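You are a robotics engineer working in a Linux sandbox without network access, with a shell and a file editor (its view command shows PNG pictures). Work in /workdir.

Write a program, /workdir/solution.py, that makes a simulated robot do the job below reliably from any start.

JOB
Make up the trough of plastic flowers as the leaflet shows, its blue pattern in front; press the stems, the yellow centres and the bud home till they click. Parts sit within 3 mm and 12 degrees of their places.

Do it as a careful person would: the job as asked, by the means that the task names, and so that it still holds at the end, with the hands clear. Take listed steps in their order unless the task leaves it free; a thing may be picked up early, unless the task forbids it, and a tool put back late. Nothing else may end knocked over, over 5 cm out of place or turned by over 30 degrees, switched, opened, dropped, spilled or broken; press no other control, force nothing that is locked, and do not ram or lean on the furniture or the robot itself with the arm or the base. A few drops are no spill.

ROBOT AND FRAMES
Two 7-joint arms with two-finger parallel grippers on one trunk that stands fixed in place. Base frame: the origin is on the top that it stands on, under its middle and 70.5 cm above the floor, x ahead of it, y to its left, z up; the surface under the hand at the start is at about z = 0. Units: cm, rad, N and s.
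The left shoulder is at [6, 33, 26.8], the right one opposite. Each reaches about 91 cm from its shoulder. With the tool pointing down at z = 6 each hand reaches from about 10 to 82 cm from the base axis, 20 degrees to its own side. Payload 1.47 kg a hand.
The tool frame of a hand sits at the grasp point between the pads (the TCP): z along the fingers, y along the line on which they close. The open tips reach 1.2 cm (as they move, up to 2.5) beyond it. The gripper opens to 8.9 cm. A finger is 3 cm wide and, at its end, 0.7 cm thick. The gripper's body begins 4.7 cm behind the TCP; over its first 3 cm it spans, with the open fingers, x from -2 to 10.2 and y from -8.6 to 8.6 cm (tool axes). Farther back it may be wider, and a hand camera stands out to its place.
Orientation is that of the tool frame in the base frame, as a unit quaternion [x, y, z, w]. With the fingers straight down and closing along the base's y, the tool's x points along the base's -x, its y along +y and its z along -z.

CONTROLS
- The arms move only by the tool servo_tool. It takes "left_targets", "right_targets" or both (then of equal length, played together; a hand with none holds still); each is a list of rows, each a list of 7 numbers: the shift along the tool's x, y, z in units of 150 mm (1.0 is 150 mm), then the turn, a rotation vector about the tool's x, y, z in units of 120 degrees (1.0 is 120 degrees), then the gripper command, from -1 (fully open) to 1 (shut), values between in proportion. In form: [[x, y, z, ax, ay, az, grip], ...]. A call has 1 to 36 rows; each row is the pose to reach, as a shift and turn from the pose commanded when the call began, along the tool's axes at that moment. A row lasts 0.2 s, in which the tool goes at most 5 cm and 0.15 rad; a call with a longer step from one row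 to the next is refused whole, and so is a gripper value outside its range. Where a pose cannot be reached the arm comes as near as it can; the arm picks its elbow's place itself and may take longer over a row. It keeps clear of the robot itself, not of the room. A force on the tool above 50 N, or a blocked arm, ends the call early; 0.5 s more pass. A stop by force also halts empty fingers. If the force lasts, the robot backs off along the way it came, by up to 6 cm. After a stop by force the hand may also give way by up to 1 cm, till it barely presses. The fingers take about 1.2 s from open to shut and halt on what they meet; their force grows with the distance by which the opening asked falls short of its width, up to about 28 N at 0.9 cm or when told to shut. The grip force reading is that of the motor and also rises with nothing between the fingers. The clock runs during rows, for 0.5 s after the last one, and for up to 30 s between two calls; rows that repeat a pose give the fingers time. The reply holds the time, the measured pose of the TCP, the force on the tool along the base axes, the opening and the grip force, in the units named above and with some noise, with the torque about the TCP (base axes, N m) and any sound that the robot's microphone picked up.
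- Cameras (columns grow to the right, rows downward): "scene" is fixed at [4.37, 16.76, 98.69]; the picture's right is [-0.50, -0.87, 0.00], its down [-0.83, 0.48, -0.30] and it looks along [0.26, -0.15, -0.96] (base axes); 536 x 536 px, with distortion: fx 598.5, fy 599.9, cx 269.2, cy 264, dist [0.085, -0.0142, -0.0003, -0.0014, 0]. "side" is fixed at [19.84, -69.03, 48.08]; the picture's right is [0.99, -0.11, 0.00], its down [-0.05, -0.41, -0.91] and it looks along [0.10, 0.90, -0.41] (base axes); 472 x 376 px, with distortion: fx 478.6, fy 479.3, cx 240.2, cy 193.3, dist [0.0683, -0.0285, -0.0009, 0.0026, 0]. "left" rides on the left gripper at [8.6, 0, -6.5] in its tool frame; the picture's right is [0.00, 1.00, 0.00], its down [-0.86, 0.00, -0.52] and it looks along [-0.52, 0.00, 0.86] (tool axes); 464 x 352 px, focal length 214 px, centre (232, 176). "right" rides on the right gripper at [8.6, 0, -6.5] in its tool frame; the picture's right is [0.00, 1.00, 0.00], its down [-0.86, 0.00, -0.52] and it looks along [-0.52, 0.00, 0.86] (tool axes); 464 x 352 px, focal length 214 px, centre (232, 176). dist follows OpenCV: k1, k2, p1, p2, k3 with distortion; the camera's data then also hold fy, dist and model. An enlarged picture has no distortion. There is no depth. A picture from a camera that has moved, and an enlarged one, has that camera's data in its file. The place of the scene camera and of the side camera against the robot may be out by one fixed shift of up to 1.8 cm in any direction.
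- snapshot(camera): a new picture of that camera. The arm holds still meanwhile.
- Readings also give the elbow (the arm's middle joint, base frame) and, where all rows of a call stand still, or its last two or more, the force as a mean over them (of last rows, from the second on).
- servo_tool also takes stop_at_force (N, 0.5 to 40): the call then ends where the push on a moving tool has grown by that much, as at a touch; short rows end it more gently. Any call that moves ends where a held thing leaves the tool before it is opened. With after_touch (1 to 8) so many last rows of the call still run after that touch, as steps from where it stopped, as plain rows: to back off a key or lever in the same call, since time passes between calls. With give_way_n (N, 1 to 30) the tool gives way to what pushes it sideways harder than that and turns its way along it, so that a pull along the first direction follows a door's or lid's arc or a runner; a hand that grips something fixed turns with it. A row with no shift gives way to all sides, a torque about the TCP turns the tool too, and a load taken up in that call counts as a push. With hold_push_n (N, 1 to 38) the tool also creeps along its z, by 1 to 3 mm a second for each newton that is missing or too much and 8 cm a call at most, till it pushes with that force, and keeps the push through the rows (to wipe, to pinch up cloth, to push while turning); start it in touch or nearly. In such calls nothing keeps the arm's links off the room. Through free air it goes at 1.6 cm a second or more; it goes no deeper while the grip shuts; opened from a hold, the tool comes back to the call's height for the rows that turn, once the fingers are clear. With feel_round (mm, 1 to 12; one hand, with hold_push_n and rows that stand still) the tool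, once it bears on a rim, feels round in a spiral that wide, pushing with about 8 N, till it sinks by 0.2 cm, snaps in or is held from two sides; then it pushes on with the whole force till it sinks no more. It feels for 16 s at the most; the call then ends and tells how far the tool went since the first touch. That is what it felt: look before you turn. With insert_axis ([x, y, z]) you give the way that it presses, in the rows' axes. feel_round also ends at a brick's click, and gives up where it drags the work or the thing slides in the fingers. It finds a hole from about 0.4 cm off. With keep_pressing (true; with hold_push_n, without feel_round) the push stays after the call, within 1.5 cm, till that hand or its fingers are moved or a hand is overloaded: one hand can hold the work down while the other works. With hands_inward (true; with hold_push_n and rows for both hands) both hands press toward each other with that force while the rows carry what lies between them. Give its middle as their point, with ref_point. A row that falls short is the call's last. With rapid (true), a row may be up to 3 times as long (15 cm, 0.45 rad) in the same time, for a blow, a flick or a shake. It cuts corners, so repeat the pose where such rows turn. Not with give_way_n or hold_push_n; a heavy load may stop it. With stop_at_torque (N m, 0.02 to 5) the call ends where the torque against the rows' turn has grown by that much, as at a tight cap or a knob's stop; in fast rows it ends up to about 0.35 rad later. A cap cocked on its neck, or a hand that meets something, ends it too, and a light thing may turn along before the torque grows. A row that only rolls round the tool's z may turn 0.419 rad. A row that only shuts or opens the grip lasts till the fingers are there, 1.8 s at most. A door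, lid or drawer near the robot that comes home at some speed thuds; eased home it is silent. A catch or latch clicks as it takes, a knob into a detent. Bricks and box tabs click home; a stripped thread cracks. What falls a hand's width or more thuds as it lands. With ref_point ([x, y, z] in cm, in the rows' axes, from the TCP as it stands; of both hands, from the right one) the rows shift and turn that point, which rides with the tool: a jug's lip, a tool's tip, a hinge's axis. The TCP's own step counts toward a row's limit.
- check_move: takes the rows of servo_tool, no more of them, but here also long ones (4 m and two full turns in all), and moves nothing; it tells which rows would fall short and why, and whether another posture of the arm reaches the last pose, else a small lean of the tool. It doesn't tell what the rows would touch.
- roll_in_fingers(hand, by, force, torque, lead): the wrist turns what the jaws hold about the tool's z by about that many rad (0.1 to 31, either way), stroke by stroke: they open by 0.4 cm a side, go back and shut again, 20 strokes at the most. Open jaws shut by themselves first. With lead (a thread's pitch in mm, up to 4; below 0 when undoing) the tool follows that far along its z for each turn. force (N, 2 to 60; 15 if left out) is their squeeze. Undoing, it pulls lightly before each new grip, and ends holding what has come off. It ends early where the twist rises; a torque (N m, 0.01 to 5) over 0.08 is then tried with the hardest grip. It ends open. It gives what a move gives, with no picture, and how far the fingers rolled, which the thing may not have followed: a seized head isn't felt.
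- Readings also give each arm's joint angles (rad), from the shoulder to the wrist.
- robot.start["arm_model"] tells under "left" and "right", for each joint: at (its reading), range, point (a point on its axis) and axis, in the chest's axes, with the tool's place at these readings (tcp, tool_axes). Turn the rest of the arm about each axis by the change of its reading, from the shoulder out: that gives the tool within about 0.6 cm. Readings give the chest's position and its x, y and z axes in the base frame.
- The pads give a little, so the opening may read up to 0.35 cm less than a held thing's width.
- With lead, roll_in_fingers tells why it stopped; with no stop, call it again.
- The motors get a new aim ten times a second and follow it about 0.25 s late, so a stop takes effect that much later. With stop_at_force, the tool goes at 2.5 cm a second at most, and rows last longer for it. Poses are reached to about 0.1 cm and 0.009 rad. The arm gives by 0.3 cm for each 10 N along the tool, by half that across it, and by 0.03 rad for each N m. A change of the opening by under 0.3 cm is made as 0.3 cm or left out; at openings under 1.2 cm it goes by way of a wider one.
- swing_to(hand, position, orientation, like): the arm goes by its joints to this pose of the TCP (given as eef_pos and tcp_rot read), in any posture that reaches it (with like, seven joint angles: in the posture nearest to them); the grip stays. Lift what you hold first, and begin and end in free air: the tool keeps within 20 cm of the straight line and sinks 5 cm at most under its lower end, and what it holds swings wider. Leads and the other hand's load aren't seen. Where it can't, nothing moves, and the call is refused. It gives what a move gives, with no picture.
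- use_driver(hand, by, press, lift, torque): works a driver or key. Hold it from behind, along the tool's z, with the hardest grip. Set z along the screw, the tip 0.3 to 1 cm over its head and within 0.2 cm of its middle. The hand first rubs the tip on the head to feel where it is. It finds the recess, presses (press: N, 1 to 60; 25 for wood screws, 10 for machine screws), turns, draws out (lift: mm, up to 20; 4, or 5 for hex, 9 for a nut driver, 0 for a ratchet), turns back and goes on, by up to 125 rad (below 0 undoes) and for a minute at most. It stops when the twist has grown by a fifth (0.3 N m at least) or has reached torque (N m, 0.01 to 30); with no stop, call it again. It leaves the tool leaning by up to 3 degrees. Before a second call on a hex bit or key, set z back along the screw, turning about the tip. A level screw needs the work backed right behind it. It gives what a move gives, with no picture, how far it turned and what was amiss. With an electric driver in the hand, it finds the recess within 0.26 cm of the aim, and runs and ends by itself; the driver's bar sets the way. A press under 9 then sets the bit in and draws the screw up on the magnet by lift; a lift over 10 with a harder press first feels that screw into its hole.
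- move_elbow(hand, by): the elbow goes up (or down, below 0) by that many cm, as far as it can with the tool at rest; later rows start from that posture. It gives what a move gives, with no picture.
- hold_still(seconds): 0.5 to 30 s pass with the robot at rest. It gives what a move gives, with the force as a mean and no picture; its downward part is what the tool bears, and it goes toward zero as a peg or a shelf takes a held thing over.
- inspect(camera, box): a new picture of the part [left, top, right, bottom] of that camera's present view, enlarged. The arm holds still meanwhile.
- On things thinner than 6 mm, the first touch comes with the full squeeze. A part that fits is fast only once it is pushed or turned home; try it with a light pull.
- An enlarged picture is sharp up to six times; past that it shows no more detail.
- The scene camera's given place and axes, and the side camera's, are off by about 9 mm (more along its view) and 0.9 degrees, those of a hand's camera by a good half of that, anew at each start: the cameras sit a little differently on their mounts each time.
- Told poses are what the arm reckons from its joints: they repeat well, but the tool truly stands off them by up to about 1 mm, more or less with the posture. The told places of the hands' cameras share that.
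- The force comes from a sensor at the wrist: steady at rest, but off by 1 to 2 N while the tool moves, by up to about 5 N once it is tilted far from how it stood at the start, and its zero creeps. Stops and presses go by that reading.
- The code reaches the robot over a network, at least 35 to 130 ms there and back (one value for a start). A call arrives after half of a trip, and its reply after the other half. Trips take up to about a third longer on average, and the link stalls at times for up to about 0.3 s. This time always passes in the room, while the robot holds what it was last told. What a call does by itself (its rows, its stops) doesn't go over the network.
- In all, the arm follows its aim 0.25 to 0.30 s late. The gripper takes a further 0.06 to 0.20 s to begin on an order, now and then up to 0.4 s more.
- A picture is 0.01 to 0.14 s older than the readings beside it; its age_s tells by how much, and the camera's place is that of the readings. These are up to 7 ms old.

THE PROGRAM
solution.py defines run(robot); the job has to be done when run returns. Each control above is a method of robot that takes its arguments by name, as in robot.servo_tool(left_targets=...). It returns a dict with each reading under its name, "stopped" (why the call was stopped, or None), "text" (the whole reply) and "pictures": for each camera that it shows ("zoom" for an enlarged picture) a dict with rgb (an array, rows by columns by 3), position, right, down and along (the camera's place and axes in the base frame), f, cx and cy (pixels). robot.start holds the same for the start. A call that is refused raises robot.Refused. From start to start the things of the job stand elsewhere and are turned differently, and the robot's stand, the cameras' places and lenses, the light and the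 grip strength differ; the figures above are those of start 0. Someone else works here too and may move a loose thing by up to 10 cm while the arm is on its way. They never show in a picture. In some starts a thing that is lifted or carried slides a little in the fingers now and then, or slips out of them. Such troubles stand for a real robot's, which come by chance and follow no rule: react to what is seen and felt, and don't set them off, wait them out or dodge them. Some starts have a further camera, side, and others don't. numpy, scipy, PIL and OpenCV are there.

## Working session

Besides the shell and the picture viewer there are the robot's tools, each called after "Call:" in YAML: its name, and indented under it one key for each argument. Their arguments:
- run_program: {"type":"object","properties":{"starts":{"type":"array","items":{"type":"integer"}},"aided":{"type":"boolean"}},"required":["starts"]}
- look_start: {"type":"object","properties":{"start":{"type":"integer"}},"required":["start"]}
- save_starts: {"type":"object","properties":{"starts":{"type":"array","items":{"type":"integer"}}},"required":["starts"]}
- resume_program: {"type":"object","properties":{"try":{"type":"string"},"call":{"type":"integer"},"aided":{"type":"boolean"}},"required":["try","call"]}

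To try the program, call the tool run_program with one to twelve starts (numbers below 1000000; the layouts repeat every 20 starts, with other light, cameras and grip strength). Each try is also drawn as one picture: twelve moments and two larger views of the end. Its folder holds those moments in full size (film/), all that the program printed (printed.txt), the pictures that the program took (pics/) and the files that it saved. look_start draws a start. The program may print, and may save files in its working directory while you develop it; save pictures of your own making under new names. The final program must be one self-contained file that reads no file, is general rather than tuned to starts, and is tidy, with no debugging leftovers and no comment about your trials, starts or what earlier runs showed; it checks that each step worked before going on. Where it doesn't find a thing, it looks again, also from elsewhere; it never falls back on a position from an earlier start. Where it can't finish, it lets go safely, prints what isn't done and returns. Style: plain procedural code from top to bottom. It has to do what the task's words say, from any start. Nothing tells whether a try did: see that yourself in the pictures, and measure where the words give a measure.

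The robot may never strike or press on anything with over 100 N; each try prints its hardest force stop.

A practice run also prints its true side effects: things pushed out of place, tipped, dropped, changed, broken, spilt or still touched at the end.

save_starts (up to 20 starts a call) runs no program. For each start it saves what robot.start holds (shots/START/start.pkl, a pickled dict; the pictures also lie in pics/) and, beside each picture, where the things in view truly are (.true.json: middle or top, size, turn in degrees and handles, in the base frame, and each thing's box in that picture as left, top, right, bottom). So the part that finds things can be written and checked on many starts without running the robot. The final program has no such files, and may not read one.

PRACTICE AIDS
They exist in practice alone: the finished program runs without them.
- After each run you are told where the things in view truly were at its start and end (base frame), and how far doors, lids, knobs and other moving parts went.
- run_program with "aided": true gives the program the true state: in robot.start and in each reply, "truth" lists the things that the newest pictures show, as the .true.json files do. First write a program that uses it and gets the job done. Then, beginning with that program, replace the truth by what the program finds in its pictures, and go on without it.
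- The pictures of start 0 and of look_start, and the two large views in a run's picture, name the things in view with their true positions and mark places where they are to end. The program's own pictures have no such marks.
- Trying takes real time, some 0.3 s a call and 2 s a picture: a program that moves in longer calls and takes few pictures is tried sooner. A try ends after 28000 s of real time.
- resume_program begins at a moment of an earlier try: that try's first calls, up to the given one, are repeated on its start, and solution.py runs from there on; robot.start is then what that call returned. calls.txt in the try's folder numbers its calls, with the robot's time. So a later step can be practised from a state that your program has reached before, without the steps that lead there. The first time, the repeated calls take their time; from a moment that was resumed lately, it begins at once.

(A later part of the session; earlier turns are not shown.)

```bash
cd /workdir; cat src/50_survey.py src/55_find.py
```

```text
# ---------------------------------------------------------------- finding the bench and the trough

def level_grid(middle, half, step, height):
    x, y = np.meshgrid(*(m + step * np.arange(-round(h / step), round(h / step) + 1) for m, h in zip(middle, half)), indexing='ij')
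    return np.stack([x, y, np.full(x.shape, float(height))], -1)


def votes(view, colour, grid, others=(), zones=()):
    """For each point of a grid: 1 where the view shows the colour, -1 where not, 0 where hidden."""
    return (2 * sample(likeness(view, colour), pixels(view, grid)[0]) - 1) * in_sight(view, grid, others, zones)


def best_match(grid, layers, reach, yaws):
    """The level pose at which patterns, functions of x and y, best match their maps of votes."""
    step = grid[1, 0, 0] - grid[0, 0, 0]
    patch = level_grid((0, 0), (reach, reach), step, 0)
    best = (-np.inf, None)
    for yaw in yaws:
        x, y, _ = np.moveaxis(carry(turned('z', -yaw), patch), -1, 0)
        score = sum(cv2.filter2D(found.astype(np.float32), -1, pattern(x, y).astype(np.float32), borderType=cv2.BORDER_CONSTANT)
                    for found, pattern in layers) * step ** 2
        if score.max() > best[0]:
            best = score.max(), frame(grid.reshape(-1, 3)[score.argmax()]) @ turned('z', yaw)
    return best


def find_bench(views):
    """The bench frame, from the wooden board's outline."""
    grid = level_grid((38, 10), (40, 65), 0.7, BOARD_TOP)
    wood = sum(votes(view, 'wood', grid) + 0.5 * sum(votes(view, colour, grid) + in_sight(view, grid) for colour in COLOURS)
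               for view in views)

    def board(x, y):
        out = np.maximum(abs(x - 3) - 14.5, abs(y) - 27)
        return np.where(out < 0, np.where(out > -3, 1, 0.3), np.where(out < 3, -1, 0))

    score, pose = best_match(grid, [(np.clip(wood, -1, 1), board)], 37, range(-20, 21, 2))
    if score < 350:
        raise Trouble('the board was not found')
    return shifted(pose, -BOARD_TOP * UP)


def find_trough(views, others=()):
    """The trough's pose to about half a centimetre, from its rim and the rings round its holes."""
    grid = level_grid(NOW['bench'][:2, 3], (28, 36), 0.25, BOARD_TOP + SOIL)
    zones = on_bench(FURNITURE)
    wood = sum(votes(view, 'wood', grid + 0.3 * UP, others, zones) for view in views) / len(views)
    dark = sum(votes(view, 'dark', grid, others, zones) for view in views) / len(views)

    def rim(x, y):
        out = np.maximum(abs(x) - 10.58, abs(y) - 3.92)
        return np.where(abs(out) < 0.22, -1.0, 0) + np.where((out < -0.5) & (out > -1.4), 0.5, 0)

    def rings(x, y):
        near = np.min([np.hypot(x - a, y - b) for a, b, _ in HOLES], axis=0)
        return np.where(near < 0.7, 2.0, 0) - np.where((near > 1) & (near < 1.4), 1.0, 0)

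    score, pose = best_match(grid, [(wood, rim), (dark, rings)], 12, range(0, 360, 3))
    return shifted(pose, -SOIL * UP), score


def ring_spots(view, trough):
    """For each empty hole that the view shows, its number and its place in the picture."""
    radius = np.linalg.norm(level_grid((0, 0), (1.1, 1.1), 0.02, 0), axis=2)
    pattern = np.interp(radius, [0.48, 0.56, 0.6, 0.66, 0.76, 0.84], [0.3, 0.75, 0.75, 0.45, 0.45, 1]).astype(np.float32)
    found = []
    for k, hole in enumerate(carry(trough, HOLES)):
        grid = level_grid(hole[:2], (2.6, 2.6), 0.02, hole[2])
        light = sample(view['smooth'].mean(2), pixels(view, grid)[0])
        light = np.clip(light, 0.3 * np.median(light), 1.15 * np.median(light))
        score = cv2.matchTemplate(light, pattern, cv2.TM_CCOEFF_NORMED)
        middle = grid[55:-55, 55:-55].reshape(-1, 3)[score.argmax()]
        if score.max() > 0.85 and in_sight(view, level_grid(middle[:2], (1, 1), 1, hole[2])).all():
            found.append((k, pixels(view, middle)[0]))
    return found


def measure_mount(hand, ring_views, finger_views):
    """Find how the camera truly sits on the hand; returns the trough's pose as this hand sees it.

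    The rings, seen from places that differ by shifts alone, tell how the camera is turned;
    its own finger pads tell how it is shifted.
    """
    arm = ARMS[hand]
    guess = find_trough(ring_views)[0]
    seen = [(view, k, spot) for view in ring_views for k, spot in ring_spots(view, guess)]
    if len(seen) < 8:
        raise Trouble('the holes of the trough were not found')
    shift = np.zeros(3)

    def misses(x):
        arm['mount'] = nudged(frame(shift), np.r_[0, 0, 0, x[:3]])
        trough = nudged(guess, x[3:])
        return np.r_[np.ravel([(pixels(view, carry(trough, HOLES[k]))[0] - spot) / view['f'] * 3000 for view, k, spot in seen]),
                     x[:3] / 0.01, x[6:8] / 0.003]

    least_squares(misses, np.zeros(9), loss='cauchy')
    brightest = dict(in_tool(finger_views[0]), smooth=np.max([view['smooth'] for view in finger_views], axis=0), maps={})
    form = pads(brightest['gap'])
    pose, share = max((fit(form, 'dark', frame(depth * LENS[:3, 2]), [brightest], doubt=(2, 2, 2, 0.01, 0.01, 0.01),
                           reaches=(reach, reach, 0.5, 0.4, 0.3, 0.2, 0.1, 0.06), fingers=False)
                       for depth in np.linspace(-2.1, 2.1, 7) for reach in (0.6, 1.3)), key=lambda result: result[1])
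    if share < 0.5:
        raise Trouble(f'the {hand} camera does not make out its fingers')
    shift = -pose[:3, 3] @ LENS[:3, :3]
    solved = least_squares(misses, np.zeros(9), loss='cauchy').x
    misses(solved)
    return nudged(guess, solved[3:])


def lookout(hand, x, y, height=38.):
    """The tool pose from which the camera looks down on this place of the bench."""
    axes = downward(205 if hand == 'left' else 170, 18)
    return shifted(axes, carry(NOW['bench'], [x, y, height]) - carry(axes, LENS[:3, 3]))


def half_of_bench(hand, x):
    """Corners of the patch that a hand's camera searches from the lookouts at this x."""
    y = 15 if hand == 'left' else -15
    return carry(NOW['bench'], [[x + a, y + b, 0] for a in (-13, 15) for b in (-18, 18)])


def go_to_lookouts(hand):
    """Bring the hand to the first of four lookouts over its half of the bench, and list them."""
    side = 1 if hand == 'left' else -1
    for aside in (0, 6, 12, 18):
        places = [(x, side * (y + aside)) for x, y in ((-9, 2), (-9, 15), (7, 15), (7, 2))]
        goals = best_postures(hand, [lookout(hand, x, y) for x, y in places], surroundings(hand, all_but()))[0]
        if len(goals):
            swing(hand, goals)
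            return places
    raise Trouble(f'the {hand} hand cannot get over the bench')


def get_ready():
    """Find the bench, lift the hands clear, and measure each camera's seat while looking round."""
    start = NOW['read']
    read_arms(start)
    for hand in HANDS:
        ARMS[hand]['cast'] = colour_cast(start['pictures'][hand]['rgb'])
        ARMS[hand]['view'] = as_view(start['pictures'][hand], hand)
    NOW['bench'] = find_bench([as_view(start['pictures']['scene'])] + [ARMS[hand]['view'] for hand in HANDS])
    NOW['unknown'] = [(frame([3, 0, 0]), (18, 27, 10)), (frame([13.5, 0, 0]), (5, 14, 22))]
    for hand, place in zip(HANDS, ([22, 52, 55], [28, -38, 42])):
        slide(hand, (50 - tool(hand)[2, 3]) * UP, pace=2)
        ARMS[hand]['park'] = best_postures(hand, [shifted(downward(150), place)], surroundings(hand, []))[0][0]
    views, wholes = [], []
    for hand, other in (('right', 'left'), ('left', 'right')):
        park(other)
        places = go_to_lookouts(hand)
        order('hold_still', seconds=0.5)
        picture = order('snapshot', camera=hand)['pictures'][hand]
        ARMS[hand]['cast'] = colour_cast(picture['rgb'])
        wholes.append(as_view(picture, hand))
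        NOW['bench'] = find_bench(wholes)
        trough = find_trough(wholes)[0]
        set_gap(hand, 5)
        ring_views, finger_views = [], []
        for x, y in places:
            glide(hand, lookout(hand, x, y))
            views.append(look(hand, half_of_bench(hand, x), 0))
            ring_views.append(look(hand, carry(trough, HOLES), 4))
            finger_views.append(look(hand, carry(tool(hand), [[1.5, 3.5, 2.4], [1.5, -3.5, 2.4], [-1.5, 0, 2.4]]), 0.8))
        trough = measure_mount(hand, ring_views, finger_views)
    board = fit(SHAPES['board'], 'wood', NOW['bench'], views + wholes, doubt=(2, 2, 0.01, 0.01, 0.01, 3), reaches=(2, 1.5, 1, 0.6, 0.4))[0]
    NOW.update(bench=board, unknown=[])
    THINGS.append(dict(kind='trough', colour='grey', pose=frame([*trough[:2, 3], BOARD_TOP]) @ turned('z', heading(trough))))
    find_rods(views + wholes)
    place_rack()
    find_parts(views)


# ---------------------------------------------------------------- finding the parts

PARTS = ([(kind, 'green') for kind in RODS + ('leaf', 'calyx') * 3] + [('centre', 'yellow')] * 3
         + [(kind, colour) for kind in ('large', 'small') for colour in ('red', 'pink', 'orange')])
TOPS = dict(rack=(2, 9.5, 3), trough=(10.75, 4.1, SOIL))


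def ground(points, inset=0.25):
    """Height of the table, the board, the rack or the soil under each point."""
    tops = on_bench([BOARD]) + [(thing['pose'], TOPS[thing['kind']]) for thing in all_but() if thing['kind'] in TOPS]
    height = np.zeros(points.shape[:-1])
    for pose, (x, y, z) in tops:
        height = np.maximum(height, (abs(carry(inv(pose), points)[..., :2]) < [x - inset, y - inset]).all(-1) * (pose[2, 3] + z))
    return height


def resting(kind, pose):
    cloud = carry(pose, SHAPES[kind]['cloud'])
    return shifted(pose, (ground(cloud) - cloud[:, 2]).max() * UP)


def middle_of(thing):
    return carry(thing['pose'], SHAPES[thing['kind']]['middle'])


def attitudes(kind, upright):
    """Ways in which a part may lie, as rotations."""
    period = SHAPES[kind]['period']
    slopes = [90] if kind in RODS else [0] if upright else [0, 18, 36, 54, 72, 90, 108, 126, 144, 162, 180]
    step = 4 if kind in RODS else 20
    angles = [(turn, slope, spin - turn * (period != ROUND)) for slope in slopes
              for turn in np.linspace(0, 360, max(1, round(360 / step * np.sin(np.radians(slope)))), endpoint=False)
              for spin in np.linspace(0, period, round(period / 15), endpoint=False)]
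    return Rotation.from_euler('ZYZ', angles, degrees=True).as_matrix()


def likely_poses(kind, colour, place, views, others, axes, count):
    """Of these attitudes, resting near the place, the few whose silhouettes best cover the colour."""
    form, cell = SHAPES[kind], 0.2
    reach = 0.7 * form['radius'] + 0.3
    shifts = level_grid((0, 0), (reach, reach), max(cell, reach / 14), 0).reshape(-1, 3)
    clouds = np.einsum('hij,nj->hni', axes, form['cloud'] - form['middle']) + [*place[:2], 0]
    heights = (ground(clouds[:, ::3], 0.6) - clouds[:, ::3, 2]).max(1)
    clouds[..., 2] += heights[:, None]
    middle = np.r_[place[:2], np.median(heights)]
    inner, outer = int((form['radius'] + 0.8) / cell), int(1.45 * reach / cell) + 1
    score = np.zeros((len(axes), len(shifts)), np.float32)
    for view in views:
        lens = eye(view)[:3, 3]
        sight, span = unit(middle - lens), np.linalg.norm(middle - lens)
        across = unit(np.cross(sight, eye(view)[:3, 0]))
        plane = np.array([across, np.cross(sight, across)])
        grid = middle + level_grid((0, 0), [(inner + outer) * cell] * 2, cell, 0)[..., :2] @ plane
        windows = np.lib.stride_tricks.sliding_window_view(votes(view, colour, grid, others), [2 * inner + 1] * 2)
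        windows = windows[tuple(np.round(shifts @ plane.T / cell).astype(int).T + outer)].reshape(len(shifts), -1)
        cells = (clouds - lens) @ plane.T * (span / cell / ((clouds - lens) @ sight))[..., None]
        cells = np.clip(np.round(cells).astype(int) + inner, 1, 2 * inner - 1)
        masks = np.zeros((len(axes), 2 * inner + 1, 2 * inner + 1), np.uint8)
        masks[np.arange(len(axes))[:, None], cells[..., 0], cells[..., 1]] = 1
        masks = cv2.morphologyEx(masks.reshape(-1, 2 * inner + 1), cv2.MORPH_CLOSE, np.ones((2, 2)), anchor=(0, 0))
        score += masks.reshape(len(axes), -1).astype(np.float32) @ windows.T.astype(np.float32)
    chosen = []
    for k in np.argsort(-score.max(1)):
        if all(axes[k, :, 2] @ axes[j, :, 2] < 0.87 for j in chosen):
            chosen.append(k)
        if len(chosen) == count:
            break
    return [frame(np.r_[place[:2], heights[k]] + shifts[score[k].argmax()], axes[k]) @ frame(-form['middle']) for k in chosen]


def settled(kind, colour, pose, views, others):
    """Fit a loose part, and keep it to what it rests on; returns its pose and how well it fits."""
    form = SHAPES[kind]
    pose, share = fit(form, colour, pose, views, others, doubt=(0.5, 0.5, 0.5, 15, 15, 15), reaches=(0.5, 0.4, 0.3, 0.2, 0.12))
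    middle = carry(pose, form['middle'])
    if form['period'] == ROUND:
        pose = frame(middle) @ turned('z', np.degrees(np.arctan2(pose[1, 2], pose[0, 2]))) @ turned('y', tilt(pose)) @ frame(-form['middle'])
    flat = frame(middle) @ turned('z', heading(pose)) @ frame(-form['middle'])
    if tilt(pose) < 9 and abs(resting(kind, flat)[2, 3] - flat[2, 3]) < 0.4:
        level, found = fit(form, colour, resting(kind, flat), views, others, doubt=(0.5, 0.5, 0.02, 0.5, 0.5, 15), reaches=(0.3, 0.2, 0.12))
        if found > share - 0.08:
            return level, found + 0.04
    hover = pose[2, 3] - resting(kind, pose)[2, 3]
    return shifted(pose, -hover * UP * (abs(hover) < 0.25)), share - 0.25 * np.clip(abs(hover) - 0.25, 0, 1)


def without(views, colour, *ignored):
    """The views made blind to known things of this colour, and the points of all that may hide a part."""
    things = all_but(*ignored) + [ARMS[hand]['load'] for hand in HANDS if ARMS[hand]['load'] is not None]
    things = [thing for thing in things if not any(thing is other for other in ignored)]
    return [blind_to(view, [thing for thing in things if thing['colour'] == colour]) for view in views], points_of(things)


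def identify(kinds, colour, place, views, others):
    """Which of these kinds lies near the place, how, and how well that fits."""
    near = level_grid(place[:2], (2, 2), 0.5, place[2])
    seen = [in_sight(view, near, others).mean() * (view['f'] / pixels(view, place)[1]) ** 0.3 for view in views]
    views = [views[k] for k in np.argsort(seen)[::-1][:4] if seen[k] > 0.5 * max(seen)]
    others = others[np.linalg.norm(others[:, :2] - place[:2], axis=1) < 6 + others[:, 2]]
    best = (None, None, 0.)
    for upright in (True, False):
        for kind in kinds:
            if upright and kind in RODS + ('centre',):
                continue
            for guess in likely_poses(kind, colour, place, views[:3], others, attitudes(kind, upright), 5):
                best = max(best, (kind, *settled(kind, colour, guess, views, others)), key=lambda result: result[2])
        if best[2] > 0.85 and tilt(best[1]) < 2:
            break
    return best


def missing():
    wanted = list(PARTS)
    for thing in THINGS:
        if (thing['kind'], thing['colour']) in wanted:
            wanted.remove((thing['kind'], thing['colour']))
    return wanted


def find_parts(views):
    """Search the views for the parts whose places are not known, and add them to the things."""
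    grid = level_grid(NOW['bench'][:2, 3], (26, 38), 0.25, 0)
    grid[..., 2] = ground(grid) + 0.9
    free = np.min([np.linalg.norm(grid[..., :2] - ARMS[hand]['shoulder'][:2], axis=2) for hand in HANDS], axis=0) > 7
    for colour in COLOURS:
        if not any(own == colour for _, own in missing()):
            continue
        blind, others = without(views, colour)
        ballots = np.array([votes(view, colour, grid, others, on_bench(FURNITURE)) for view in blind])
        vivid = [np.linalg.norm(chroma(sample(view['smooth'], pixels(view, grid)[0])), axis=2) for view in blind]
        share = (np.maximum(ballots, 0) * np.clip(1.5 * np.array(vivid), 0, 1)).sum(0) / (abs(ballots).sum(0) + 0.5)
        share = ndimage.gaussian_filter(share * free, 2)
        for _ in range(24):
            kinds = sorted({kind for kind, own in missing() if own == colour})
            if not kinds or share.max() < 0.2:
                break
            place = peak = grid.reshape(-1, 3)[share.argmax()]
            for _ in range(4):
                weights = share ** 2 * (np.linalg.norm(grid[..., :2] - place[:2], axis=2) < 2.5)
                place = np.tensordot(weights, grid, 2) / weights.sum()
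            kind, pose, found = identify(kinds, colour, place, blind, others)
            spent = np.array([place, peak])
            if found > 0.55:
                THINGS.append(dict(kind=kind, colour=colour, pose=pose, share=found))
                spent = np.vstack([spent, points_of(THINGS[-1:])[:-1]])
                blind, others = without(views, colour)
            share[cKDTree(spent[:, :2]).query(grid[..., :2], distance_upper_bound=1.3)[0] < 1.3] = 0


def find_rods(views):
    """Search for missing stems, and the bud, where they stand upright; tell them by their outlines and heights."""
    kinds = [kind for kind, _ in missing() if kind in RODS]
    blind, others = without(views, 'green')
    grid = level_grid(carry(NOW['bench'], [3, 0, 0])[:2], (16, 28), 0.2, 0)
    score = ndimage.gaussian_filter(sum(votes(view, 'green', grid + z * UP, others) for view in blind for z in range(5, 13)), 1)
    heights, fits, scores = np.arange(8, 20, 0.25), [], []
    while len(fits) < len(kinds) and score.max() > 12:
        place = grid.reshape(-1, 3)[score.argmax()] + BOARD_TOP * UP
        score[np.linalg.norm(grid - place, axis=2) < 3] = 0
        green = sum(votes(view, 'green', place + heights[None, :, None] * UP, others)[0] for view in blind)
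        fits.append([fit(SHAPES[kind], 'green', frame(place), blind, others, doubt=(0.3, 0.3, 0.03, 0.5, 0.5, 0.01), reaches=(0.4, 0.3, 0.2))
                     for kind in kinds])
        scores.append([share + green[heights < (14.2 if kind == 'bud' else SHAPES[kind]['height'])].sum() / 300
                       for kind, (_, share) in zip(kinds, fits[-1])])
    for slot, k in zip(*linear_sum_assignment(np.reshape(scores, (len(fits), len(kinds))), maximize=True)):
        if fits[slot][k][1] > 0.3:
            THINGS.append(dict(kind=kinds[k], colour='green', pose=fits[slot][k][0]))


def place_rack():
    """The rack lies along the row in which the stems and the bud stand at the start."""
    places = np.array([thing['pose'][:3, 3] for thing in THINGS if thing['kind'] in RODS])
    if len(places) < len(RODS):
        raise Trouble('the stems were not all found in their rack')
    along = np.linalg.svd(places - places.mean(0))[2][0]
    THINGS.append(dict(kind='rack', colour='wood', pose=frame([*places.mean(0)[:2], BOARD_TOP]) @ turned('z', np.degrees(np.arctan2(-along[0], along[1])))))
```

```bash
cd /workdir; cat src/60_plan.py src/80_job.py
```

```text
# ---------------------------------------------------------------- choosing a hold

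# Per kind: the height at which it is held; half the width and half the height of the patch
# that the pads are to cover there; the sides from which the hand grips it squarely; and how
# far above its seat it may be let go where the fingers have no room.
GRIPS = dict(short=(7.0, 0.5, 1.0, [0], 0), medium=(10.0, 0.5, 1.0, [0], 0), long=(13.0, 0.5, 1.0, [0], 0),
             bud=(16.7, 0.5, 0.5, [0], 1.5), leaf=(1.2, 1.25, 0.25, [0], 3.0), calyx=(1.0, 1.1, 0.25, [18, 54], 0.3),
             large=(1.9, 0.8, 0.5, [0, 30], 0.3), small=(1.55, 0.9, 0.35, [18, 54], 0.9), centre=(1.35, 0.4, 0.35, [0], 0.6))
CLICKING = RODS + ('centre',)
IN_THE_CLEAR = 1.5
LET_GO = 0.45


def centred(kind, grasp):
    """The part's pose in the tool frame once the pads have shut on it, and its width between them."""
    cloud = carry(grasp, SHAPES[kind]['cloud'])
    between = cloud[(abs(cloud[:, 0]) < 1.5) & (abs(cloud[:, 2] - 0.45) < 2), 1]
    if not len(between):
        raise Trouble(f'the {kind} is not between the fingers')
    return shifted(grasp, [0, -(between.max() + between.min()) / 2, 0]), np.ptp(between)


def hand_attitudes(kind, rough):
    """Spin, lean and roll of the hand against the part, and their cost. Rough ones only serve to shift a part."""
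    square = GRIPS[kind][3]
    if not rough:
        return [(spin, lean, 0, abs(lean) / 30) for spin, lean in product(square, range(-90, 91, 15))]
    spins = [(spin + off, abs(off) / 6) for spin in square for off in ([0] if kind in CLICKING else [0, -12, 12])]
    spins += [(-24, 4), (24, 4), (90, 6), (75, 7), (105, 7)] * (kind == 'leaf')
    leans = [*range(-180, 180, 15), -22, -8, 8, 22] if kind not in CLICKING else range(-135, 136, 15)
    return [(spin, lean, roll, cost + abs(roll) / 5)
            for (spin, cost), lean, roll in product(spins, leans, [0] if kind in CLICKING else [0, -15, 15])]


@cache
def holds(kind, rough):
    """Ways to hold a part, best first: its pose in the tool frame, its width there and the opening that goes round it."""
    height, wide, high = GRIPS[kind][:3]
    part, found = cKDTree(SHAPES[kind]['cloud']), []
    for spin, lean, roll, cost in hand_attitudes(kind, rough):
        pose = inv(downward(spin, lean, roll)) @ frame([0, 0, -height])
        width = centred(kind, shifted(pose, 1.5 * UP))[1]
        c, s = abs(np.cos(np.radians(lean))), abs(np.sin(np.radians(lean)))
        for (size, spare, play), side in product(((1, 0.5, 1.2), (1, 0.05, 1.2), (0.7, 0.05, 0.9), (0.35, 0.05, 0.7)), (0, 1, -1)):
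            across, along = size * (wide * c + high * s), size * (wide * s + high * c) + width / 2 * abs(np.radians(roll))
            if side and (across > 1.2 or not lean):
                continue
            grasp, reached = centred(kind, shifted(pose, [side * (1.5 - across), 0, tip_reach(width) - along - spare]))
            balls = hand_balls(round(reached + play, 1))
            if reached + play < WIDEST and (part.query(carry(inv(grasp), balls[:, :3]))[0] - balls[:, 3]).min() > 0.15:
                found.append(dict(kind=kind, grasp=grasp, width=reached, open=reached + play,
                                  cost=cost + 8 * (1 - size) + 0.4 * abs(side) + 0.6 * (spare < 0.1)))
    return sorted(found, key=lambda hold: hold['cost'])


def stances(hold, poses, costs, gap, around):
    """The tool poses that go with these poses of the part and leave the hand room, cheapest first, with their costs."""
    tools = np.array(poses) @ inv(hold['grasp'])
    keep = (tools[:, 2, 2] < 0.1) & (abs(tools[:, 2, 1]) < 0.45)
    if not keep.any():
        return []
    shut = hand_balls(round(hold['width'] - 0.3, 1))
    room = hand_room(tools[keep], np.vstack([hand_balls(round(gap, 1)), shut[shut[:, 2] > 1.5]]), around, 0.8)
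    costs = (costs + 3 * abs(tools[:, 2, 1]))[keep] + 5 * (0.8 - room) ** 2
    return [(costs[k], tools[keep][k]) for k in np.argsort(costs) if room[k] > 0.1]


@cache
def twin_turns(kind):
    """The turns about its bore that leave a part looking the same."""
    return np.array([turned('z', spin) for spin in range(0, 360, SHAPES[kind]['period'])])


def taking_stances(hold, pose, around):
    return stances(hold, pose @ twin_turns(hold['kind']), 0, hold['open'], around)


def seating_stances(hold, goal, around, drop):
    """Stances at which the part is in its seat, or at most drop above it."""
    found, poses = [], goal @ twin_turns(hold['kind'])
    for rise in np.linspace(0, drop, 7 if drop else 1):
        found += stances(hold, frame(rise * UP) @ poses, 3 * rise / (drop + 0.3), hold['width'] + LET_GO, around)
    return sorted(found, key=lambda stance: stance[0])


def free_spots(thing):
    """Two level places with room all round, where a part can be put down and taken anew."""
    size = SHAPES[thing['kind']]['radius']
    grid = carry(NOW['bench'], level_grid((1, 0), (13, 24), 1, 0).reshape(-1, 3))
    rim = ground(grid[:, None] + (size + 1) * np.array([[1, 0, 0], [-1, 0, 0], [0, 1, 0], [0, -1, 0]]))
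    grid[:, 2] = rim[:, 0]
    around = surroundings('left', all_but(thing), parked=True)
    flat = cKDTree(points_of(all_but(thing))[:-1, :2]).query(grid[:, :2])[0] - size
    overhead = room_at(grid[:, None] + 14 * UP, np.zeros(1), around, around['robot'][around['others']:], 13)
    score = np.where((np.ptp(rim, axis=1) < 0.1) & (flat > 0.5), np.minimum(flat, 4) + overhead / 2, -99)
    first = score.argmax()
    return grid[[first, (score - 99 * (np.linalg.norm(grid - grid[first], axis=1) < 12)).argmax()]]


def resting_stances(hold, spots, around):
    """Stances at which the part touches down on one of the spots, as nearly upright as the hold allows."""
    kind, form = hold['kind'], SHAPES[hold['kind']]
    hinge = unit(hold['grasp'][1, :3] * [1, 1, 0])
    poses, costs = [], []
    for slope in range(-90, 91, 15):
        lying = abs(slope) == 90
        if kind in RODS and not lying or kind == 'centre' and abs(slope) > 30 and not lying:
            continue
        pose = frame(axes=Rotation.from_rotvec(np.radians(slope) * hinge).as_matrix()) @ frame(-form['middle'])
        if -0.45 < (pose @ inv(hold['grasp']))[2, 2]:
            continue
        pose = shifted(pose, -carry(pose, form['points'])[:, 2].min() * UP)
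        poses += [frame(spot) @ turn @ pose for spot in spots for turn in twin_turns('centre')[::2]]
        costs += [abs(slope) / (8 if kind == 'centre' else 4)] * (len(poses) - len(costs))
    return stances(hold, poses, np.array(costs), hold['open'], around) if poses else []


def way_out(pose, balls, load, around, aslant):
    """Poses by which the hand gets from this one into the clear, with its load or leaving it behind; none if it cannot."""
    left_behind = cKDTree(carry(pose, load[:, :3]))

    def rooms(shifts):
        poses = pose + np.array([frame(by) - np.eye(4) for by in shifts])
        past = (left_behind.query(carry(pose, balls[:, :3]) + shifts[:, None], distance_upper_bound=6)[0] - balls[:, 3]).min(1)
        own, carried = hand_room(poses, balls, around, 1.6), hand_room(poses, load, around, 1.6)
        return np.where(past > -0.05, own, -1), carried, np.min([own, carried, past], axis=0) >= IN_THE_CLEAR

    for top in (9, 26):
        own, carried, free = rooms(np.arange(top)[:, None] * UP)
        if free.any():
            break
    k = free.argmax()
    best = (own[1:k + 1].min(), [shifted(pose, k * UP)]) if k else (0.1, [])
    if best[1] and best[0] > np.clip(own[0] - 0.1, 0.1, 0.4):
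        return best[1]
    best = max(best, (0.1, []), key=lambda way: way[0])
    knees = [k for k in (1, 3, 6) if aslant and own[:k + 1].min() > 0.1 and carried[k] > 0.3]
    for knee, x, y in product(knees, (0, -0.3, 0.3, -0.7, 0.7), (0, -0.3, 0.3, -0.7, 0.7)):
        path = knee * UP + np.arange(1, 15)[:, None] * unit(np.array([x, y, 1]))
        if best[0] < min(0.5, own[1:knee + 1].min() - 0.05) and np.min(rooms(path[1::4])[:2]) > best[0]:
            aside, loaded, free = rooms(path)
            k = free.argmax()
            worst = min(own[1:knee + 1].min(), aside[:k + 1].min(), loaded[:k + 1].min())
            if free.any() and worst > best[0]:
                best = worst, [shifted(pose, knee * UP), shifted(pose, path[k])]
    return best[1]


def best_stance(hand, hold, options, around, known, limit=np.inf, aslant=False):
    """Of these stances the one that suits the arm best: its cost, and the poses from it out into the clear."""
    best = (limit, [])
    for cost, pose in options:
        if cost + 1 >= best[0]:
            break
        key = hand, *np.round(pose[:3, :3] * 8).astype(int).ravel(), *np.round(pose[:3, 3] / 3).astype(int)
        if key not in known:
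            known[key] = min([99, *best_postures(hand, [shifted(pose, 5 * UP), pose], around)[1]]) + NOW['chance'].uniform(0, NOW['whim'])
        if cost + known[key] < min(best[0] - 0.5, 99):
            way = way_out(pose, hand_balls(round(hold['width'] + LET_GO, 1)), load_balls(hold, hold['grasp']), around, aslant)
            if way and len(best_postures(hand, [*way[::-1], pose], around)[0]):
                best = cost + known[key], [pose, *way]
            else:
                known[key] += 4 if known[key] < 12 else 99
    return best


def plan_move(thing, goal, rough=False, near=None):
    """The best hand, hold and way in by which the thing can be brought to the goal; with no goal, to a free spot."""
    arounds = {hand: surroundings(hand, all_but(thing), parked=True) for hand in HANDS}
    around = dict(arounds['left'], robot=arounds['left']['robot'][arounds['left']['others']:])
    spots = free_spots(thing) if goal is None else None
    best, known = dict(cost=np.inf), {}
    for hold in holds(thing['kind'], rough):
        if hold['cost'] + 4 >= best['cost']:
            break
        takes = taking_stances(hold, thing['pose'], around)
        if near:
            takes = sorted(((cost + min(apart(pose, tool(near))[1] / 10, 4), pose) for cost, pose in takes), key=lambda stance: stance[0])
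        puts = None
        for hand in HANDS:
            base = hold['cost'] + (4 if near else 1) * is_parked(hand)
            first, way = best_stance(hand, hold, takes, arounds[hand], known, best['cost'] - base - 1.5, aslant=True)
            if not way:
                continue
            if puts is None:
                puts = resting_stances(hold, spots, around) if goal is None else seating_stances(hold, goal, around, GRIPS[hold['kind']][4])
            second, put = best_stance(hand, hold, puts, arounds[hand], known, best['cost'] - base - first)
            if put:
                best = dict(cost=base + first + second, hand=hand, hold=hold, way=way, put=put, goal=goal)
    return best


def choose_plan(thing, goal, near=None):
    """Straight to the goal where that can be done; else, and for a centre on its side, by way of a free spot."""
    routes = [(goal, False), (None, False), (None, True)]
    if thing['kind'] == 'centre' and tilt(thing['pose']) > 30:
        routes = routes[1:] + routes[:1]
    for target, rough in routes:
        plan = plan_move(thing, target, rough, near)
        if 'hand' in plan:
            return plan
    raise Trouble(f"there is no hold for the {thing['colour']} {thing['kind']}")


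# ---------------------------------------------------------------- the job

FLOWERS = ((0, 'short', 'red'), (2, 'medium', 'orange'), (1, 'long', 'pink'))
LEAFLET = ([(stem, 'green', hole) for hole, stem, _ in FLOWERS]
           + [(kind, 'green', hole) for kind in ('leaf', 'calyx') for hole, _, _ in FLOWERS]
           + [(kind, colour, hole) for kind in ('large', 'small') for hole, _, colour in FLOWERS]
           + [('centre', 'yellow', hole) for hole, _, _ in FLOWERS] + [('bud', 'green', 3)])
STACK = dict(calyx=0, large=1.16, small=1.76, centre=2.36)
FOOT_DEPTH = 2.5


def seat(kind, hole):
    """The pose in which a part is to end, and how far above that it first meets its hole or pin."""
    trough = the_trough()['pose']
    if kind in RODS:
        return trough @ frame(HOLES[hole] - FOOT_DEPTH * UP), FOOT_DEPTH
    stem = seated(hole)[0]
    length = SHAPES[stem['kind']]['height']
    height = COLLAR if kind == 'leaf' else length - PIN + STACK[kind]
    return frame(carry(stem['pose'], height * UP)) @ turned('z', heading(trough) + 60 * (kind == 'leaf')), length - height


def put_on(hand, hole):
    """Put what the hand holds in its seat and let go; returns whether it has clicked."""
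    load = ARMS[hand]['load']
    kind, drop = load['kind'], GRIPS[load['kind']][4] + 0.3
    carry_over(hand, seating_stances(load, seat(kind, hole)[0], surroundings(hand, all_but()), drop))
    (measure_holes if kind in RODS else measure_pin)(hand, hole)
    measure_grasp(hand)
    goal, entry = seat(kind, hole)
    options = [(cost + apart(pose, tool(hand))[1] / 3, pose) for cost, pose in seating_stances(load, goal, surroundings(hand, all_but()), drop)
               if apart(pose, tool(hand))[1] < 25]
    if not options:
        raise Trouble(f'the {kind} has turned in the fingers')
    final = min(options, key=lambda option: option[0])[1]
    raised = (final @ load['grasp'])[2, 3] - goal[2, 3]
    glide(hand, shifted(final, max(tool(hand)[2, 3] - final[2, 3], entry - raised + 1.2) * UP), pace=1.0)
    clicks = NOW['clicks']
    thread(hand, final, entry - raised, entry - raised - (PIN + 0.9 if kind == 'leaf' else 1.0))
    if kind in CLICKING and raised < 0.1:
        push_home(hand, 21, clicks)
    let_go(hand)
    load.update(hole=hole, pose=goal, clicked=NOW['clicks'] > clicks)
    rise_clear(hand)


def fetch(kind, colour, hole):
    """Get such a part into a hold that suits its seat; returns the hand."""
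    loose = [thing for thing in THINGS if (thing['kind'], thing['colour']) == (kind, colour) and 'hole' not in thing]
    if not loose:
        raise Trouble(f'no {colour} {kind} is in sight')
    thing = min(loose, key=lambda thing: tilt(thing['pose']))
    for _ in range(4):
        plan = pick_up(thing, seat(kind, hole)[0])
        if plan['goal'] is not None:
            return plan['hand']
        put_down(plan['hand'])
    raise Trouble(f'the {colour} {kind} could not be got into a hold that suits its place')


def fit_part(kind, colour, hole):
    """Do one line of the leaflet."""
    hand = next((hand for hand in HANDS if ARMS[hand]['load'] is not None), None) or fetch(kind, colour, hole)
    thing = ARMS[hand]['load']
    put_on(hand, hole)
    if kind in CLICKING and not thing['clicked']:
        hand, thing['clicked'] = press(thing)
    if kind != 'small':
        examine(hand, thing)
    else:
        note('examine', thing, thing['pose'], 0, look_round(hand, points_of([thing])[:-1], None, [thing]))
    note('seat', thing, seat(kind, hole)[0])


def take_stock():
    """Look over the whole bench anew: drop what is no longer where it was, and search for what is missing."""
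    views = []
    for hand, other in (('right', 'left'), ('left', 'right')):
        park(other)
        if ARMS[hand]['load'] is None:
            set_gap(hand, WIDEST)
        for x, y in go_to_lookouts(hand):
            glide(hand, lookout(hand, x, y))
            views.append(look(hand, half_of_bench(hand, x), 0))
    for thing in all_but():
        if 'hole' not in thing and thing['kind'] not in TOPS:
            blind, others = without(views, thing['colour'], thing)
            share = fit(SHAPES[thing['kind']], thing['colour'], thing['pose'], blind, others, doubt=(0.1, 0.1, 0.1, 3, 3, 3), reaches=(0.3, 0.2))[1]
            if share < 0.45:
                note('gone', thing['kind'], thing['colour'], share)
                forget(thing)
    known = len(THINGS)
    find_rods(views)
    find_parts(views)
    note('found', [(thing['kind'], thing['colour'], middle_of(thing), round(tilt(thing['pose']))) for thing in THINGS[known:]], missing())


def recover():
    for hand in HANDS:
        if ARMS[hand]['load'] is not None and not gripping(hand):
            forget(ARMS[hand]['load'])
            ARMS[hand]['load'] = None
        rise_clear(hand)
        if ARMS[hand]['load'] is not None and ARMS[hand]['load']['kind'] not in RODS:
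            put_down(hand)
    take_stock()
```

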